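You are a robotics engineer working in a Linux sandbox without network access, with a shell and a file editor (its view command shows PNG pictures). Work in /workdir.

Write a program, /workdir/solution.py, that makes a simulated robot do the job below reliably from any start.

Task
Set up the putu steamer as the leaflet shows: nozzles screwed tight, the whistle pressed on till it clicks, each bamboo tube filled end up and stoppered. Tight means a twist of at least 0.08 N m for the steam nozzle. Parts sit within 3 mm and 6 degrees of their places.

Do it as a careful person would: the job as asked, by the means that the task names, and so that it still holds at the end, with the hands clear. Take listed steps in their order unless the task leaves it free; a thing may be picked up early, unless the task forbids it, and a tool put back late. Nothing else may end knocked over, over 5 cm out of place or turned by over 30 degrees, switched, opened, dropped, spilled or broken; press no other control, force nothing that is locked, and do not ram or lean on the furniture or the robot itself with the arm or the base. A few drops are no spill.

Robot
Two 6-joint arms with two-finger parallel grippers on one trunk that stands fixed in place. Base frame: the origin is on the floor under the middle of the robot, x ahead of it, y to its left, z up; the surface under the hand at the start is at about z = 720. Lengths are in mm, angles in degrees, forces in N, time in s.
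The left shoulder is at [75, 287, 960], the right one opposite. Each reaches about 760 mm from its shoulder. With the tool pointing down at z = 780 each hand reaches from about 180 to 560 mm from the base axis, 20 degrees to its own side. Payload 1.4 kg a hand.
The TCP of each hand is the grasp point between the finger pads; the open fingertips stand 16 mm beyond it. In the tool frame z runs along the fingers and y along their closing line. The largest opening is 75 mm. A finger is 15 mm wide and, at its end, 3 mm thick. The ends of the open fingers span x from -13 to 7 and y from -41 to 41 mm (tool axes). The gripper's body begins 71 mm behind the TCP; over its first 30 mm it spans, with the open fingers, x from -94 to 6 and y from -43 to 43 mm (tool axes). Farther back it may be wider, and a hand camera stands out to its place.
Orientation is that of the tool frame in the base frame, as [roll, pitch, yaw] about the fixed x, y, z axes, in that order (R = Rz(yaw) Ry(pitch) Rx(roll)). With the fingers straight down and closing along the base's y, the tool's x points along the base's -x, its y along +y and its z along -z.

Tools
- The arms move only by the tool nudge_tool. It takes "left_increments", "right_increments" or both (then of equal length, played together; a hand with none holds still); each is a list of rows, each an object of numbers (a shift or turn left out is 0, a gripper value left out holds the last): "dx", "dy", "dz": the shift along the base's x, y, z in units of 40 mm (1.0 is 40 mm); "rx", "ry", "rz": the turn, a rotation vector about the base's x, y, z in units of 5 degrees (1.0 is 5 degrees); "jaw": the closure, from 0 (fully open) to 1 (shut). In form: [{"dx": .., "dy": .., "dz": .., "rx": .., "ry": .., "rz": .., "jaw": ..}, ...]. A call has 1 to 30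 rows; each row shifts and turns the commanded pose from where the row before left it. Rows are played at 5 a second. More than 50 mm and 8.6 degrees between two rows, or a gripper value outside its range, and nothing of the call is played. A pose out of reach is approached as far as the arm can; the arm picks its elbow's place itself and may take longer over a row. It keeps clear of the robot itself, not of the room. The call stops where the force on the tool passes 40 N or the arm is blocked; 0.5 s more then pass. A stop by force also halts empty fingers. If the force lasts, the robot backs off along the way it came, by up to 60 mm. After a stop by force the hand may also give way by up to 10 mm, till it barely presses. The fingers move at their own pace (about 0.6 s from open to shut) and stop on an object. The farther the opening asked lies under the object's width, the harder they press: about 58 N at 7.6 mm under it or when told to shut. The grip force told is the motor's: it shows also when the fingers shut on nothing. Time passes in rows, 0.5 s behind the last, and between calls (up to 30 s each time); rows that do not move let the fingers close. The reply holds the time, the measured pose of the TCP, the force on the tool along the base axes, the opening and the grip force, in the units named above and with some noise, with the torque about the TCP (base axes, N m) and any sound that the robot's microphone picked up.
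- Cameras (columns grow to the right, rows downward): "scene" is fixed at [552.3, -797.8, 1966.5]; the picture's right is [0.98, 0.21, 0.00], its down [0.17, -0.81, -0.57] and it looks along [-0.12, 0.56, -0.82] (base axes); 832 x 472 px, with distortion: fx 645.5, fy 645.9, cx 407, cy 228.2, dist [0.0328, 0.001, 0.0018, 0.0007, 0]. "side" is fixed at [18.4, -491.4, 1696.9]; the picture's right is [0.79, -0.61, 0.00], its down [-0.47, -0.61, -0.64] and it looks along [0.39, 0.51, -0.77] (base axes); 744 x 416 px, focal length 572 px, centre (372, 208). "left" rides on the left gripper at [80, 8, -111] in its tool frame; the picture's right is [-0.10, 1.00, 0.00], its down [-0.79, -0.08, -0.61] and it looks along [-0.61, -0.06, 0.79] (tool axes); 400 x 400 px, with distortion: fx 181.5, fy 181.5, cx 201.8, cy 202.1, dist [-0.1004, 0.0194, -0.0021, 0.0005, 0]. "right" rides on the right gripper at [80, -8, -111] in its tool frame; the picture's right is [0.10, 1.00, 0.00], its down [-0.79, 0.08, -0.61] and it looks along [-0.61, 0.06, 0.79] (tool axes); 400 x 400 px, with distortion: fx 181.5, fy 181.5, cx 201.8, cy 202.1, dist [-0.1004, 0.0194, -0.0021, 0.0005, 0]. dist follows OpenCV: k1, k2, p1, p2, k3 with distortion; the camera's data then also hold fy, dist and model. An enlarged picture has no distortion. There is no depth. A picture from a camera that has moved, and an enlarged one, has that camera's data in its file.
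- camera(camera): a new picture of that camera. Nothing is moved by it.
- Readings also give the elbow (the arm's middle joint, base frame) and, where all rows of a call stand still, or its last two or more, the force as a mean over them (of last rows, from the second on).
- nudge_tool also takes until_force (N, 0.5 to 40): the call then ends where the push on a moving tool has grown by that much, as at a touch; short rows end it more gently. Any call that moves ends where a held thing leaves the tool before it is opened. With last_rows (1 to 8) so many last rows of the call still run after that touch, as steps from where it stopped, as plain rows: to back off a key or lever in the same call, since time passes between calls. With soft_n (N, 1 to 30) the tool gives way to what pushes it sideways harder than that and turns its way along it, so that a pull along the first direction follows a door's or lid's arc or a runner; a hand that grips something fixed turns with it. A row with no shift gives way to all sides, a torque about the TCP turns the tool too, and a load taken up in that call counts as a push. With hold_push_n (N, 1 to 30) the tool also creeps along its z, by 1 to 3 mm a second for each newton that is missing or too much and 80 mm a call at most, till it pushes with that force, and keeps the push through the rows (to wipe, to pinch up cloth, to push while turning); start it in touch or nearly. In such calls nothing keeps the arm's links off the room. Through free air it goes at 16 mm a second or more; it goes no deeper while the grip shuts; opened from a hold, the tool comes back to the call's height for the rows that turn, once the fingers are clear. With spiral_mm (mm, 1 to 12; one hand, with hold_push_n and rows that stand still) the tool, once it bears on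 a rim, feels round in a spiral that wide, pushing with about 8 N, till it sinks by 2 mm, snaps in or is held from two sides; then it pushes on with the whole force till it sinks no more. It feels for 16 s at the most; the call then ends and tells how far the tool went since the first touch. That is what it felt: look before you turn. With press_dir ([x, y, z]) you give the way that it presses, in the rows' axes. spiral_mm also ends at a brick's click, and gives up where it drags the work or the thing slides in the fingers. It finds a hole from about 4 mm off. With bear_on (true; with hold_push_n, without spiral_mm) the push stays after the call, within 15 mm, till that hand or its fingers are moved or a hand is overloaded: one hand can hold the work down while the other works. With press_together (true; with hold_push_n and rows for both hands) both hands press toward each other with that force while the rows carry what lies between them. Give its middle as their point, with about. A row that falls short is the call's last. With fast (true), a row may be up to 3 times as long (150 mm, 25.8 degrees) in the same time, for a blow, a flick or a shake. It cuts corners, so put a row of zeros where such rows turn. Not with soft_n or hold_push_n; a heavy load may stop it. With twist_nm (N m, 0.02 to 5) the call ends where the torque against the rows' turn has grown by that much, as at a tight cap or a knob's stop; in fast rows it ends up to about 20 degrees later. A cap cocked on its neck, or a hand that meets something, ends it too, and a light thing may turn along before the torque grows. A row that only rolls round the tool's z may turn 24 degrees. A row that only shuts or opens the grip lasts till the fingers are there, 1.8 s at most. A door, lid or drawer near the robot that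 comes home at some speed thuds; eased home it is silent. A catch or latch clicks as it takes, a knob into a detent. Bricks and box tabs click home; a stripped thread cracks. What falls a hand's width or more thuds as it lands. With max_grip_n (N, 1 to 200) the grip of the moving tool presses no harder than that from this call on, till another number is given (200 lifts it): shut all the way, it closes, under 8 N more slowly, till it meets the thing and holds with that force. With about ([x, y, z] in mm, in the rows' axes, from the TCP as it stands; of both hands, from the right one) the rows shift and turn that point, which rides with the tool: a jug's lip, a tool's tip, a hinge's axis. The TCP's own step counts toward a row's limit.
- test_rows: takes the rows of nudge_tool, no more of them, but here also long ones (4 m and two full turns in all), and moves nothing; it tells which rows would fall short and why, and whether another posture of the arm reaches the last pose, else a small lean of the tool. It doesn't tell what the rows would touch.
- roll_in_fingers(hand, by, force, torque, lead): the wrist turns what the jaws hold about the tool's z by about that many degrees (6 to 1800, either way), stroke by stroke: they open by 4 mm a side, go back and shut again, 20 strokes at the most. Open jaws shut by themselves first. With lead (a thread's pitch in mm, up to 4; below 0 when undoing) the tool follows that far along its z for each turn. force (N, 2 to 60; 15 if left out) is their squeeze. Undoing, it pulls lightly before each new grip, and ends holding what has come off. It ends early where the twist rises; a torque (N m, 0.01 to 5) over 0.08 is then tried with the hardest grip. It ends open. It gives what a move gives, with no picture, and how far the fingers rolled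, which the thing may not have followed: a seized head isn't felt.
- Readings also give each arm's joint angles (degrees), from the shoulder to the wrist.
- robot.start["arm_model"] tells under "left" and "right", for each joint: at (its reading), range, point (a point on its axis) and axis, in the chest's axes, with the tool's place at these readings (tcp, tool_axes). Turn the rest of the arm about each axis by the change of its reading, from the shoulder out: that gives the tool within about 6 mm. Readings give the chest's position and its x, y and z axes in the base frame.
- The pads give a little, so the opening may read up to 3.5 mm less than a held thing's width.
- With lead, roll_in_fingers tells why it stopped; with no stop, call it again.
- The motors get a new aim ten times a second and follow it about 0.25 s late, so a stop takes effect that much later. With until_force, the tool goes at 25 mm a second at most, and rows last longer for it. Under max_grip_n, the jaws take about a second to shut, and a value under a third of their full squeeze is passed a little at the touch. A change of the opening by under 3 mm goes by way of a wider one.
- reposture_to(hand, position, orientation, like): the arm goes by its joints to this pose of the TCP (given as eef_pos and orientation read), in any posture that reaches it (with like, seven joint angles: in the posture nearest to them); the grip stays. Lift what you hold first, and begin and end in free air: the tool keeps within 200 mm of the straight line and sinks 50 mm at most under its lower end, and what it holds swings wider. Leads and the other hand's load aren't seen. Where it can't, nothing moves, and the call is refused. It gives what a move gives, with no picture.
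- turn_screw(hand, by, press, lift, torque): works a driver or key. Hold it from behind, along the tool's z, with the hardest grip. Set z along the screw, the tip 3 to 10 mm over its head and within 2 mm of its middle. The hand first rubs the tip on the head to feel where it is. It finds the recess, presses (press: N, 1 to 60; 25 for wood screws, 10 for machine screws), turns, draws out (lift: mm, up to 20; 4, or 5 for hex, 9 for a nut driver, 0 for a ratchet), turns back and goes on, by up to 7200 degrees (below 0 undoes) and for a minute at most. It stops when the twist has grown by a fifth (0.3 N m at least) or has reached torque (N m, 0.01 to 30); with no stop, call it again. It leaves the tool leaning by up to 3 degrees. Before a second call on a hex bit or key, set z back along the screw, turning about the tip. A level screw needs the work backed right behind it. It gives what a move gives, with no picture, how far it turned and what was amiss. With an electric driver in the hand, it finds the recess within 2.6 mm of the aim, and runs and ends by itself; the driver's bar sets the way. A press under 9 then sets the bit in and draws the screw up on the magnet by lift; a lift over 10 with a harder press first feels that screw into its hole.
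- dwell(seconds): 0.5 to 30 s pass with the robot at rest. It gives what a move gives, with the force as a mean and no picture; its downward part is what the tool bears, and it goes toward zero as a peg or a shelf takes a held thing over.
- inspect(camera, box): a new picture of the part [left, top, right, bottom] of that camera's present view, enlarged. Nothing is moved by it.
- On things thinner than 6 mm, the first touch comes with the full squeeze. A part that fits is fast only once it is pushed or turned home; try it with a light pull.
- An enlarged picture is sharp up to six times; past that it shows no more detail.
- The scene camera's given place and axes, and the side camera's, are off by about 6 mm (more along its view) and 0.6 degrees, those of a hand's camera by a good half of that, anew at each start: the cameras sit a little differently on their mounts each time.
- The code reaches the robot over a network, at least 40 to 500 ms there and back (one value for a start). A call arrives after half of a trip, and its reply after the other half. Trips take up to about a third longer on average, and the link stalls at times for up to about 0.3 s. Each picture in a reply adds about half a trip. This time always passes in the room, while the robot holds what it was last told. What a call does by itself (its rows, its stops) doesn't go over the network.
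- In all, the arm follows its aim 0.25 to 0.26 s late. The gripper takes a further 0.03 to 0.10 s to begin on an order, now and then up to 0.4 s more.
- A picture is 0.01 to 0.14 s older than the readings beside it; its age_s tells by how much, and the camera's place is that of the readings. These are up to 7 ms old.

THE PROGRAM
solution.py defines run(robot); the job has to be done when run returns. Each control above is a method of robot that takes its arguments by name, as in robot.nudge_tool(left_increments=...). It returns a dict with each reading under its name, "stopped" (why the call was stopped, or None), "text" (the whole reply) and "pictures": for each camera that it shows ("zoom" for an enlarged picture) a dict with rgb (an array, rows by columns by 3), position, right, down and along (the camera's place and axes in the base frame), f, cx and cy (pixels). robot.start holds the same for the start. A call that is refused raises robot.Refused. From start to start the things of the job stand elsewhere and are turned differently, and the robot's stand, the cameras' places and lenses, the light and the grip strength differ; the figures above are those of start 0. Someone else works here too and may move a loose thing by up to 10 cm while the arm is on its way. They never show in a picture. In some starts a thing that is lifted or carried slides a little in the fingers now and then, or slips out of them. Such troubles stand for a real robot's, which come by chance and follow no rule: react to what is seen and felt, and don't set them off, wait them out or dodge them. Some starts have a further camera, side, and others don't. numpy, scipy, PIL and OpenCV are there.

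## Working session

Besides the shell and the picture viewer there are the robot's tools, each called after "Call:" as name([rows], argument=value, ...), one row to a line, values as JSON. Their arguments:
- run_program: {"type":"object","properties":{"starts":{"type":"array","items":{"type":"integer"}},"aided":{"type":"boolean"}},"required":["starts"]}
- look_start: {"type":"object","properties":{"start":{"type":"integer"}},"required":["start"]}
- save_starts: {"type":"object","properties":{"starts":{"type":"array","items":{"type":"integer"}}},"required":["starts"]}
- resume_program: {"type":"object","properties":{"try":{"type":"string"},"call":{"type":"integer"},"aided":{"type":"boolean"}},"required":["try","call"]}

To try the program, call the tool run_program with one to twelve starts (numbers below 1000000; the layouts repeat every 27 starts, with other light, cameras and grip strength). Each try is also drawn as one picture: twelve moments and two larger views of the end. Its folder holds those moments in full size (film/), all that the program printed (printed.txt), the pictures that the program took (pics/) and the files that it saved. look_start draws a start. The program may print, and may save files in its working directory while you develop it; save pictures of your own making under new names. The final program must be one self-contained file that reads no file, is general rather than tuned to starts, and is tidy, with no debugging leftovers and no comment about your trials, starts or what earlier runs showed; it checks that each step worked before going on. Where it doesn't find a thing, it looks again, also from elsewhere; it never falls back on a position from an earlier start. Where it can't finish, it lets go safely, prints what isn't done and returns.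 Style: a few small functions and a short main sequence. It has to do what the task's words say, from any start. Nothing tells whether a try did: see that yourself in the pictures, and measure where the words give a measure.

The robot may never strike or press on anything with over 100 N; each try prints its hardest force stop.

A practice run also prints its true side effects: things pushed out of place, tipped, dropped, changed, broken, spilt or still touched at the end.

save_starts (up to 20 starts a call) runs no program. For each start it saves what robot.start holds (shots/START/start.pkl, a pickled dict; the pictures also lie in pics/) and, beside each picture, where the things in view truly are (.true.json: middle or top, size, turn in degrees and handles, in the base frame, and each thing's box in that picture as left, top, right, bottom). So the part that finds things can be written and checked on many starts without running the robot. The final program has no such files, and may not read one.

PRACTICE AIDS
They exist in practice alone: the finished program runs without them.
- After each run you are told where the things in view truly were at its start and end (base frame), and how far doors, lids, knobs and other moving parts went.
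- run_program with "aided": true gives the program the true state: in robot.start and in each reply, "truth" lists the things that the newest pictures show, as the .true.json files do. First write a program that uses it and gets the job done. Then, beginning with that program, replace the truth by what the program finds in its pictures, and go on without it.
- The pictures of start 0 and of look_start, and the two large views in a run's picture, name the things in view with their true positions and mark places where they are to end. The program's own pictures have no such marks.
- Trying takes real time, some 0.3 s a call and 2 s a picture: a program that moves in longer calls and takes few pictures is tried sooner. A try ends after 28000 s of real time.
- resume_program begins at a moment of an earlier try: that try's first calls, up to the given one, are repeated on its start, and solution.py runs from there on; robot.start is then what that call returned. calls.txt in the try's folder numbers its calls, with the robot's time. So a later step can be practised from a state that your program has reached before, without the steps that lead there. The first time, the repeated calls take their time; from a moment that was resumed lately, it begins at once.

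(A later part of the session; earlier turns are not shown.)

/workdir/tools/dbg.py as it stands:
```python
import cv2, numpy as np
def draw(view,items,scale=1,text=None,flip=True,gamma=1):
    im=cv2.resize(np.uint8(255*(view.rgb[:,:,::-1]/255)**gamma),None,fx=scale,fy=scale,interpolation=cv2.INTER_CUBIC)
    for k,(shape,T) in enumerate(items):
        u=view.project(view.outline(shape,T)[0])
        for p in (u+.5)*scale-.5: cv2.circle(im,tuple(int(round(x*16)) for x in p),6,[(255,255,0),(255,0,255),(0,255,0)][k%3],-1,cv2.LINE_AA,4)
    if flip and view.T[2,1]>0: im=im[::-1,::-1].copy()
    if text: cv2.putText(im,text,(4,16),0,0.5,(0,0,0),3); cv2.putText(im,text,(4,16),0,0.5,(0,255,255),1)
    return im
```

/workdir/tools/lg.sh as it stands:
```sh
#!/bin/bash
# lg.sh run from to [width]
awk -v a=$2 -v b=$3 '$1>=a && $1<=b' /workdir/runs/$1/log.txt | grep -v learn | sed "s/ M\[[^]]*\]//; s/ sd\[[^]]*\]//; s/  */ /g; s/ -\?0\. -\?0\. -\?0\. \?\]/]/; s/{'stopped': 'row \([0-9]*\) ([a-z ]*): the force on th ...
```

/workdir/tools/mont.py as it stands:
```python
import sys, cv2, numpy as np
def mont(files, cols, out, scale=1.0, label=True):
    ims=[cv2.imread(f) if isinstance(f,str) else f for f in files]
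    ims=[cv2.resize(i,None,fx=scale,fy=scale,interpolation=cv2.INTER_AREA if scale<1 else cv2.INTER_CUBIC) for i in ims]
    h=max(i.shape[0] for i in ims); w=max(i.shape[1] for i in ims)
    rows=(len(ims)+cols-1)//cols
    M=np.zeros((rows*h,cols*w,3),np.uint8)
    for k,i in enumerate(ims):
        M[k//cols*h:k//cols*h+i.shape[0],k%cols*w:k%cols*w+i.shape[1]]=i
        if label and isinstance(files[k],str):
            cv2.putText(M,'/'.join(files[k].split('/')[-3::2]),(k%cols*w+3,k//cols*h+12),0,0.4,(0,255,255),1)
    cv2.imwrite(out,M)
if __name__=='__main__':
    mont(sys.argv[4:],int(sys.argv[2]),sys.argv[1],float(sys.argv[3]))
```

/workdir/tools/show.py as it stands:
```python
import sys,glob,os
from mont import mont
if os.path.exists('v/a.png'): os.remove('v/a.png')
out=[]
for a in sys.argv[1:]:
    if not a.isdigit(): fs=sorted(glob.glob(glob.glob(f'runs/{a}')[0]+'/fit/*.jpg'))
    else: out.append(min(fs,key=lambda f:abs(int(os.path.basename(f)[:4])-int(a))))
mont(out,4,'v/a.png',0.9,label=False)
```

Call:
run_program(starts=[52,49,90,84])

```text
start 52: the program ran to its end; ended at 1830 s after 1251 calls; force stops 0; side effects: none; picture: runs/029_start52/film.png
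truly, at the start (base frame, mm): putu boiler middle [566.0, -6.0, 760.0], turned -90.0 degrees; boiler lid middle [551.0, 348.0, 750.0], turned -89.0 degrees; bamboo tube middle [406.0, -178.0, 752.0], turned 143.0 degrees; wooden stopper middle [497.0, -206.0, 740.0], turned -90.0 degrees; bamboo tube middle [577.0, -284.0, 756.0], turned -90.0 degrees; wooden stopper middle [497.0, -284.0, 740.0], turned -90.0 degrees; bamboo tube middle [570.0, -383.0, 756.0], turned -45.0 degrees; wooden stopper middle [497.0, -362.0, 740.0], turned -90.0 degrees; steam nozzle middle [414.0, 144.0, 733.0], turned 130.0 degrees; steam nozzle middle [755.0, 232.0, 733.0], turned 145.0 degrees; steam nozzle middle [455.0, 11.0, 733.0], turned -155.0 degrees; steam whistle middle [371.0, -303.0, 738.0], turned -129.0 degrees; red bamboo tray middle [543.0, -316.0, 726.0], turned -90.0 degrees; red putu tray middle [552.0, 303.0, 726.0], turned -89.0 degrees
truly, at the end (base frame, mm): putu boiler middle [565.0, -6.0, 760.0], turned -90.0 degrees; boiler lid middle [565.0, -5.0, 818.0], turned -90.0 degrees; bamboo tube middle [538.0, 65.0, 835.0], turned 164.0 degrees; wooden stopper middle [539.0, 65.0, 875.0], turned -62.0 degrees; bamboo tube middle [538.0, -4.0, 835.0], turned -60.0 degrees; wooden stopper middle [539.0, -5.0, 875.0], turned -61.0 degrees; bamboo tube middle [538.0, -75.0, 835.0], turned -2.0 degrees; wooden stopper middle [538.0, -75.0, 875.0], turned -49.0 degrees; steam nozzle middle [537.0, 65.0, 816.0], turned 121.0 degrees; steam nozzle middle [537.0, -5.0, 816.0], turned -164.0 degrees; steam whistle middle [601.0, -91.0, 821.0], turned -149.0 degrees; red bamboo tray middle [543.0, -316.0, 726.0], turned -90.0 degrees; red putu tray middle [552.0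, 303.0, 726.0], turned -89.0 degrees
Trying again: the lid does not sit in its place.
Trying again: the tube is not where it was.
The steamer is set up.

start 49: the program ran to its end; ended at 1667 s after 1239 calls; force stops 0; side effects: none; picture: runs/029_start49/film.png
truly, at the start (base frame, mm): putu boiler middle [382.0, -10.0, 760.0], turned 163.0 degrees; boiler lid middle [544.0, 357.0, 750.0], turned -90.0 degrees; bamboo tube middle [336.0, -158.0, 752.0], turned -116.0 degrees; wooden stopper middle [512.0, -181.0, 740.0], turned -95.0 degrees; bamboo tube middle [580.0, -305.0, 756.0], turned -40.0 degrees; wooden stopper middle [497.0, -284.0, 740.0], turned -90.0 degrees; bamboo tube middle [554.0, -388.0, 756.0], turned 111.0 degrees; wooden stopper middle [613.0, -440.0, 740.0], turned -157.0 degrees; steam nozzle middle [518.0, 159.0, 737.0], turned -135.0 degrees; steam nozzle middle [416.0, 175.0, 733.0], turned -144.0 degrees; steam nozzle middle [681.0, 271.0, 733.0], turned 68.0 degrees; steam whistle middle [371.0, -540.0, 738.0], turned -74.0 degrees; red bamboo tray middle [543.0, -316.0, 726.0], turned -90.0 degrees; red putu tray middle [544.0, 312.0, 726.0], turned -90.0 degrees
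truly, at the end (base frame, mm): putu boiler middle [382.0, -9.0, 760.0], turned 163.0 degrees; boiler lid middle [381.0, -8.0, 818.0], turned -17.0 degrees; bamboo tube middle [307.0, -14.0, 835.0], turned 5.0 degrees; wooden stopper middle [307.0, -14.0, 875.0], turned -20.0 degrees; bamboo tube middle [374.0, -35.0, 835.0], turned 17.0 degrees; wooden stopper middle [374.0, -36.0, 875.0], turned -46.0 degrees; bamboo tube middle [440.0, -54.0, 835.0], turned 142.0 degrees; wooden stopper middle [439.0, -55.0, 875.0], turned -104.0 degrees; steam nozzle middle [440.0, -55.0, 816.0], turned -102.0 degrees; steam nozzle middle [306.0, -15.0, 816.0], turned 139.0 degrees; steam nozzle middle [373.0, -35.0, 816.0], turned -6.0 degrees; steam whistle middle [474.0, 1.0, 821.0], turned 2.0 degrees; red bamboo tray middle [543.0, -316.0, 726.0], turned -90.0 degrees; red putu tray middle [544.0, 312.0, 726.0], turned -90.0 degrees
Trying again: the tube slipped out of the fingers.
The steamer is set up.

start 90: the program ran to its end; ended at 381 s after 219 calls; force stops 0; side effects: none; picture: runs/029_start90/film.png
truly, at the start (base frame, mm): putu boiler middle [515.0, 148.0, 760.0], turned -90.0 degrees; boiler lid middle [508.0, 547.0, 750.0], turned -91.0 degrees; bamboo tube middle [527.0, -56.0, 756.0], turned -90.0 degrees; wooden stopper middle [457.0, -30.0, 740.0], turned -125.0 degrees; bamboo tube middle [527.0, -134.0, 756.0], turned -90.0 degrees; wooden stopper middle [461.0, -134.0, 740.0], turned 114.0 degrees; bamboo tube middle [518.0, -237.0, 756.0], turned -93.0 degrees; wooden stopper middle [433.0, -261.0, 740.0], turned -3.0 degrees; steam nozzle middle [285.0, 310.0, 733.0], turned -163.0 degrees; steam nozzle middle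 [419.0, 352.0, 738.0], turned -121.0 degrees; steam nozzle middle [408.0, 184.0, 733.0], turned 97.0 degrees; steam whistle middle [714.0, -155.0, 738.0], turned -44.0 degrees; steamer leaflet middle [752.0, 141.0, 853.0], turned -98.0 degrees; red putu tray middle [507.0, 502.0, 726.0], turned -91.0 degrees; red bamboo tray middle [493.0, -166.0, 726.0], turned -90.0 degrees
truly, at the end (base frame, mm): putu boiler middle [515.0, 148.0, 760.0], turned -90.0 degrees; boiler lid middle [515.0, 148.0, 818.0], turned -89.0 degrees; bamboo tube middle [527.0, -56.0, 756.0], turned -90.0 degrees; wooden stopper middle [457.0, -30.0, 740.0], turned -125.0 degrees; bamboo tube middle [527.0, -134.0, 756.0], turned -90.0 degrees; wooden stopper middle [461.0, -134.0, 740.0], turned 114.0 degrees; bamboo tube middle [518.0, -237.0, 756.0], turned -93.0 degrees; wooden stopper middle [433.0, -261.0, 740.0], turned -3.0 degrees; steam nozzle middle [285.0, 310.0, 733.0], turned -163.0 degrees; steam nozzle middle [418.0, 352.0, 738.0], turned -120.0 degrees; steam nozzle middle [408.0, 184.0, 733.0], turned 97.0 degrees; steam whistle middle [714.0, -155.0, 738.0], turned -44.0 degrees; red bamboo tray middle [493.0, -166.0, 726.0], turned -90.0 degrees; red putu tray middle [505.0, 503.0, 726.0], turned -90.0 degrees
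Stopping: a nozzle is jammed on the rim of a tray.
Not put on: nozzle, nozzle, nozzle, whistle, tube, tube, tube, stopper, stopper, stopper

start 84: the program ran to its end; ended at 1542 s after 1008 calls; force stops 0; side effects: none; picture: runs/029_start84/film.png
truly, at the start (base frame, mm): putu boiler middle [564.0, 101.0, 760.0], turned -94.0 degrees; boiler lid middle [494.0, 470.0, 750.0], turned -102.0 degrees; bamboo tube middle [574.0, -99.0, 756.0], turned -95.0 degrees; wooden stopper middle [493.0, -68.0, 740.0], turned 47.0 degrees; bamboo tube middle [567.0, -177.0, 756.0], turned -95.0 degrees; wooden stopper middle [502.0, -174.0, 740.0], turned 132.0 degrees; bamboo tube middle [516.0, -330.0, 756.0], turned -68.0 degrees; wooden stopper middle [447.0, -448.0, 736.0], turned 151.0 degrees; steam nozzle middle [428.0, 150.0, 733.0], turned -147.0 degrees; steam nozzle middle [726.0, 345.0, 733.0], turned -87.0 degrees; steam nozzle middle [437.0, 90.0, 733.0], turned 169.0 degrees; steam whistle middle [572.0, -338.0, 742.0], turned 41.0 degrees; red bamboo tray middle [530.0, -206.0, 726.0], turned -95.0 degrees; red putu tray middle [485.0, 426.0, 726.0], turned -102.0 degrees
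truly, at the end (base frame, mm): putu boiler middle [563.0, 102.0, 760.0], turned -94.0 degrees; boiler lid middle [563.0, 102.0, 818.0], turned -95.0 degrees; bamboo tube middle [542.0, 174.0, 835.0], turned -80.0 degrees; wooden stopper middle [542.0, 174.0, 875.0], turned 33.0 degrees; bamboo tube middle [537.0, 105.0, 835.0], turned -59.0 degrees; wooden stopper middle [537.0, 105.0, 875.0], turned 157.0 degrees; bamboo tube middle [531.0, 35.0, 835.0], turned -21.0 degrees; wooden stopper middle [531.0, 35.0, 875.0], turned -146.0 degrees; steam nozzle middle [541.0, 174.0, 816.0], turned -141.0 degrees; steam nozzle middle [529.0, 35.0, 816.0], turned -101.0 degrees; steam nozzle middle [535.0, 105.0, 816.0], turned 175.0 degrees; steam whistle middle [592.0, 14.0, 821.0], turned -6.0 degrees; red putu tray middle [485.0, 426.0, 726.0], turned -102.0 degrees; red bamboo tray middle [530.0, -206.0, 726.0], turned -95.0 degrees
The steamer is set up.
```

```bash
cd /workdir; for s in 52 49; do grep -E "PLAN|PRINT|MISSED|AFTER.*False" runs/029_start$s/log.txt | sed 's/  */ /g; s/\.[0-9]* / /g' | cut -c1-100 | grep -v "PLAN stopper"; done; grep -c MISSED runs/029_start84/log.txt; grep -h "AFTER.*False" runs/029_start84/log.txt
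```

```text
169 PLAN lid left lean 50 merit 0 [551 348 735.1] [567 -6 803 ]
201 AFTER lid [ 2 3 2 1 0 -0.6] False
204 AFTER lid [ 0 4 4 2 0 -0.1] False
204 PRINT Trying again: the lid does not sit in its place.
227 PLAN lid right lean 36 merit 0 [567 -2 806.9] [566 -6 803.1]
263 MISSED lid
277 MISSED lid
293 MISSED lid
312 MISSED lid
347 PLAN nozzle left lean 40 merit 0 [412 145 720 ] [537 64 803.3]
482 PLAN nozzle right lean 40 merit 0 [454 13 720 ] [539 -6 803.4]
649 PLAN nozzle left lean 55 merit 0 [757 233 720 ] [538 -75 803.4]
651 PLAN nozzle left lean 53 merit 0 [753 231 720 ] [538 -75 803.4]
801 PLAN whistle right lean 35 merit 0 [ 371 -305 720 ] [601 -93 804.3]
843 MISSED whistle
859 MISSED whistle
875 MISSED whistle
905 PLAN tube right lean 40 merit 0 [ 405 -180 721 ] [537 65 803.6]
952 PLAN tube right lean 35 merit 0 [ 576 -286 723.4] [538 -5 805.2]
956 PRINT Trying again: the tube is not where it was.
1003 PLAN tube right lean 35 merit 0 [ 567 -195 722.1] [537 -5 803.6]
1044 PLAN tube right lean 30 merit 0 [ 570 -385 723.8] [538 -74 803.9]
1251 PRINT The steamer is set up.
172 PLAN lid left lean 18 merit 0 [544 362 734.2] [383 -9 803 ]
215 PLAN nozzle left lean 30 merit 0 [414 182 720 ] [308 -15 802.8]
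358 PLAN nozzle left lean 40 merit 0 [678 274 720 ] [374 -36 805 ]
399 MISSED nozzle
529 PLAN nozzle left lean 35 merit 0 [518 159 723.7] [439 -57 804.9]
667 PLAN whistle right lean 30 merit 0 [ 371 -546 720 ] [473 -0 804.1]
715 PLAN tube right lean 30 merit 0 [ 334 -161 720 ] [307 -14 804.2]
734 PRINT Trying again: the tube slipped out of the fingers.
942 PLAN tube right lean 55 merit 0 [ 340 -164 740.6] [307 -14 803.9]
986 PLAN tube right lean 30 merit 0 [ 579 -307 722.2] [373 -33 803.6]
1041 PLAN tube right lean 30 merit 0 [ 552 -387 723.9] [441 -54 804 ]
1239 PRINT The steamer is set up.
0
```

```bash
cd /workdir; tools/lg.sh 029_start52 820 897 125 | grep -v "n8 \|n9 \|n10 " | awk '/see lid/{l=$0;next} /see whistle/{w=$0;next} {if(w)print w; if(l)print l; w="";l=""; print}' 
```

```text
820 see whistle q0.85 at[602.2 -91.7 849.8] tilt0.4 d[-0.5 0. 0.5 -0.1 0.4 -0.3]
821 see lid q0.83 at[566.4 -6.2 803.3] tilt0.6 d[-0.1 -0.1 0. 0. 0.6 0. ]
822 mv r n5 [ -0.3 -0.8 -12. 0.3 -0.2 -0.8] until=15 -> [593.7 -93.2 876.1] F[ 2.8 1.1 -0.3] w20.2 
838 see whistle q0.84 at[601.2 -92.3 817.2] tilt0.2 d[-0.6 0. -0.2 0.1 -0.1 0. ]
839 see lid q0.74 at[566.3 -5.1 802.6] tilt0.5 d[-0.2 -0.2 -0.3 -0. 0.5 0. ]
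840 mv r n30 [ 0.1 0. -21.9] until=5 -> [595.1 -90.3 855.2] F[-1.5 0.1 1.5] w20.2 STOP8
841 mv r n29 [ 0.1 0. -21.1] until=6 -> [596.5 -90.6 855.7] F[-1.3 -1.3 -0.4] w20.2 STOP7
842 see whistle q0.84 at[603.6 -91.1 815.5] tilt0.3 d[-0.7 0. 0.1 -0. 0.3 0.1]
843 see lid q0.74 at[566. -5. 802.7] tilt0.5 d[-0.3 0.1 0.1 0. 0.5 0.1]
843 MISSED whistle
844 mv r n3 [-0. -0. 2.5] -> [596.9 -91.2 856.6] F[-2. -1. -0.8] w20.2 
854 see whistle q0.83 at[600.2 -90.9 817.5] tilt0.4 d[-0.8 0.2 0.4 0.1 0. 0.1]
855 see lid q0.73 at[566. -4.5 802.8] tilt0.6 d[ 0.1 -0.5 0.2 -0. 0.6 -0. ]
856 mv r n30 [ 0.1 0. -21.9] until=5 -> [594.7 -90. 854.4] F[-2.3 -1.7 -0.8] w20.2 STOP8
857 mv r n28 [ 0.1 0. -20.] until=6 -> [594.6 -90.2 854.8] F[-2.6 -0.7 -0.4] w20.2 STOP4
858 see whistle q0.85 at[601.3 -90.9 814.4] tilt0.4 d[-0.8 0.1 -0. -0. 0.1 0. ]
859 see lid q0.73 at[566.2 -4.7 802.5] tilt0.5 d[ 0.2 -0.2 -0.3 -0. 0.5 -0.1]
859 MISSED whistle
860 mv r n4 [-0. -0. 3.2] -> [595.1 -90.5 856.8] F[-1.1 -0.8 -0.5] w20.2 
870 see whistle q0.85 at[603.3 -91.7 818.3] tilt0.4 d[-0.6 -0.3 0.2 -0. -0.1 0. ]
871 see lid q0.75 at[566.6 -6.2 802.5] tilt0.6 d[ 0.3 -0.8 0. -0. 0.6 -0.1]
872 mv r n30 [ 0.1 0. -21.9] until=5 -> [596.4 -89.9 855.8] F[0.9 0.1 0.9] w20.2 STOP7
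873 mv r n28 [ 0.1 0. -20.6] until=6 -> [597.2 -90.1 856.5] F[-3. -1.2 -0.5] w20.2 STOP7
874 see whistle q0.82 at[604.4 -90.6 816.2] tilt0.4 d[-0.4 0.2 0.1 -0. 0.4 0.2]
875 see lid q0.74 at[566.5 -5.5 802.5] tilt0.5 d[-0.1 0.7 0. 0. 0.5 0. ]
875 MISSED whistle
876 mv r n3 [-0. -0. 1.6] -> [596.8 -90.2 856.6] F[-0.7 -0.2 -0.3] w20.2 
889 see whistle q0.83 at[599.6 -93.5 817.3] tilt0.2 d[-0.3 0.3 0.2 -0. 0.3 0.2]
890 see lid q0.72 at[567.5 -6.2 803. ] tilt0.5 d[ 0.3 -0.3 -0.1 0. 0.5 -0.1]
891 mv r n30 [ 0.1 0. -21.9] until=5 -> [594.2 -91.9 843.7] F[-0.7 0.4 0.8] w20.2 STOP24
892 see whistle q0.85 at[600.8 -92.6 803.6] tilt0.9 d[-1.1 -0.1 0.3 -0.3 1.2 0.1]
893 see lid q0.66 at[565.9 -5.7 803.2] tilt0.4 d[-1.6 0.6 0.2 -0. 0.4 -0.1]
894 mv r n3 [0 0 0 0 0 0] max_g=200 -> [593.9 -93. 843.1] F[0.8 0.7 0.3] w40.3 
897 see whistle q0.84 at[601. -91.1 803.6] tilt1.5 d[ 0.3 1.6 -0. -0.4 1.4 0.2]
896 see lid q0.78 at[565.6 -4.4 803.6] tilt0.1 d[-0.4 1.2 0.3 0.1 0. 0. ]
897 AFTER whistle [-0.4 -0.3 0.3 -0.5 1.4 0.8] True
```

```bash
cd /workdir; grep -n -A28 "^def lift\|^def rock\|^def free" runs/020_start63/solution.py | grep -v "^--" | sed -n 1,34p | cut -d- -f2- | cut -c1-140; grep -E "PLAN|PRINT" runs/020_start63/log.txt | head -8 | cut -c1-120
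```

```text
996:def lift(bench, arm):
    arm.glide(raised(arm.T, 25), 6)
    bench.sight(arm, arm.load, LOOSE)


def is_on(part, target, above):
    """Whether a part stands upright at a pose, or at most so far above it."""
    miss = offset(target, part.T)
    return norm(miss[:2]) < 3 and miss[2] < above and tilt(inv(target) @ part.T) < (1.4 if part.kind == "lid" else 5)


def put_on(bench, arm, host, seat):
    """Slides the held part onto its host, where its pose is to be seat."""
    part, handling = arm.load, HANDLING[arm.load.kind]
    above = handling.entry + 3.5

    def goal(height=0):
        view = bench.sight(arm, part, LOOSE)
        if part.kind != "lid":
            bench.sight(arm, host, views=[view])
        return raised(levelled(host.T @ seat), height) @ inv(arm.hold)

    bench.travel(arm, raised(host.T @ seat, 45) @ inv(arm.hold))
    if part.kind != "lid":
        bench.sight(arm, host, STALE)
    arm.glide(goal(35), 5, until_force=15)
    for farther, aside in handling.aims:
        aim = pose(farther * np.cross(arm.T[:3, 1], (0, 0, 1)) + aside * arm.T[:3, 1] * (1, 1, 0))
        steer(arm, lambda: aim @ goal(above), 0.6)
1054:def free_arc(bench, arm, nozzle, grip):
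    """The first and last heading between which the hand can go round a nozzle from where it is."""
    headings = bearing(arm.T[:3, 1]) - 90 + np.arange(-150, 151, 5)
    poses = np.array([pose(nozzle.T[:3, 3], turn("z", heading)) for heading in headings]) @ grip
    free = comfort(arm, poses, "nozzle", bench.obstacles(arm, nozzle)) > 0.3
```

```bash
cd /workdir; tools/lg.sh 029_start90 205 219 150; python3 tools/show.py '029*90' 199 203 206 209
```

```text
205 see nozzle q0.79 at[418.5 354. 726.2] tilt0.6 d[ 0.1 -0.1 -0.1 0.2 0.5 -0. ]
206 mv l n13 [ 0.8 -2.3 -38.2] until=15 -> [417.3 355.7 751.4] F[-0.3 -0.3 1. ] w43.7 
207 see nozzle q0.79 at[418.4 354.1 726. ] tilt0.6 d[-0.2 0.1 -0.3 0.2 0.6 -0. ]
208 see nozzle q0.78 at[418.3 354. 726. ] tilt0.6 d[-0. -0.2 0. 0.2 0.6 -0. ]
209 mv l n8 [-1.1 -0.1 -6.1] until=15 -> [416.1 355.3 745.3] F[-0.4 -0.3 1.1] w43.7 
210 see nozzle q0.78 at[418.4 354. 725.9] tilt0.6 d[ 0. 0.1 -0. 0.3 0.5 -0. ]
211 mv l n3 [0 0 0 0 0 0] max_g=28 -> [415.6 355.3 743.8] F[-1.5 -0.5 0.1] w24.3 
212 mv l n3 [0 0 0 0 0 0] max_g=28 -> [415.6 355.3 743.8] F[-1.8 -0.6 0.1] w24.3 
213 mv l n7 [-0. -0. 24.9] -> [412.4 354.1 767. ] F[ 0.2 0.3 -3.7] w24.3 
214 mv l n30 [ 0. 0. -21.9] until=5 -> [415.6 354.9 747.7] F[ 0. -0.2 -0.5] w24.3 
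215 mv l n16 [ 0. 0. -11.] until=5 -> [415.6 355.3 743.6] F[-1.3 0.3 1.2] w24.3 STOP8
216 mv l n3 [0 0 0 0 0 0] max_g=200 -> [416.5 355.1 743.8] F[-1.3 -0.9 0.9] w44.3 
217 mv l n10 [ 0. 0. 44.9] -> [416.2 355.4 787.5] F[ 1.2 0.5 -0.9] w44.3 
217 PRINT Stopping: a nozzle is jammed on the rim of a tray.
218 mv l n16 [-96.1 -27.4 210.7 14.5 11.3 69. ] -> [321.4 327.6 998.2] F[ 0.1 0.9 -0.7] w44.3 
219 mv l n3 [0 0 0 0 0 0] max_g=200 -> [321.2 327.4 998.6] F[1.4 0.4 0.3] w2.5 
219 PRINT Not put on: nozzle, nozzle, nozzle, whistle, tube, tube, tube, stopper, stopper, stopper
219 END cpu 135.052626572
```

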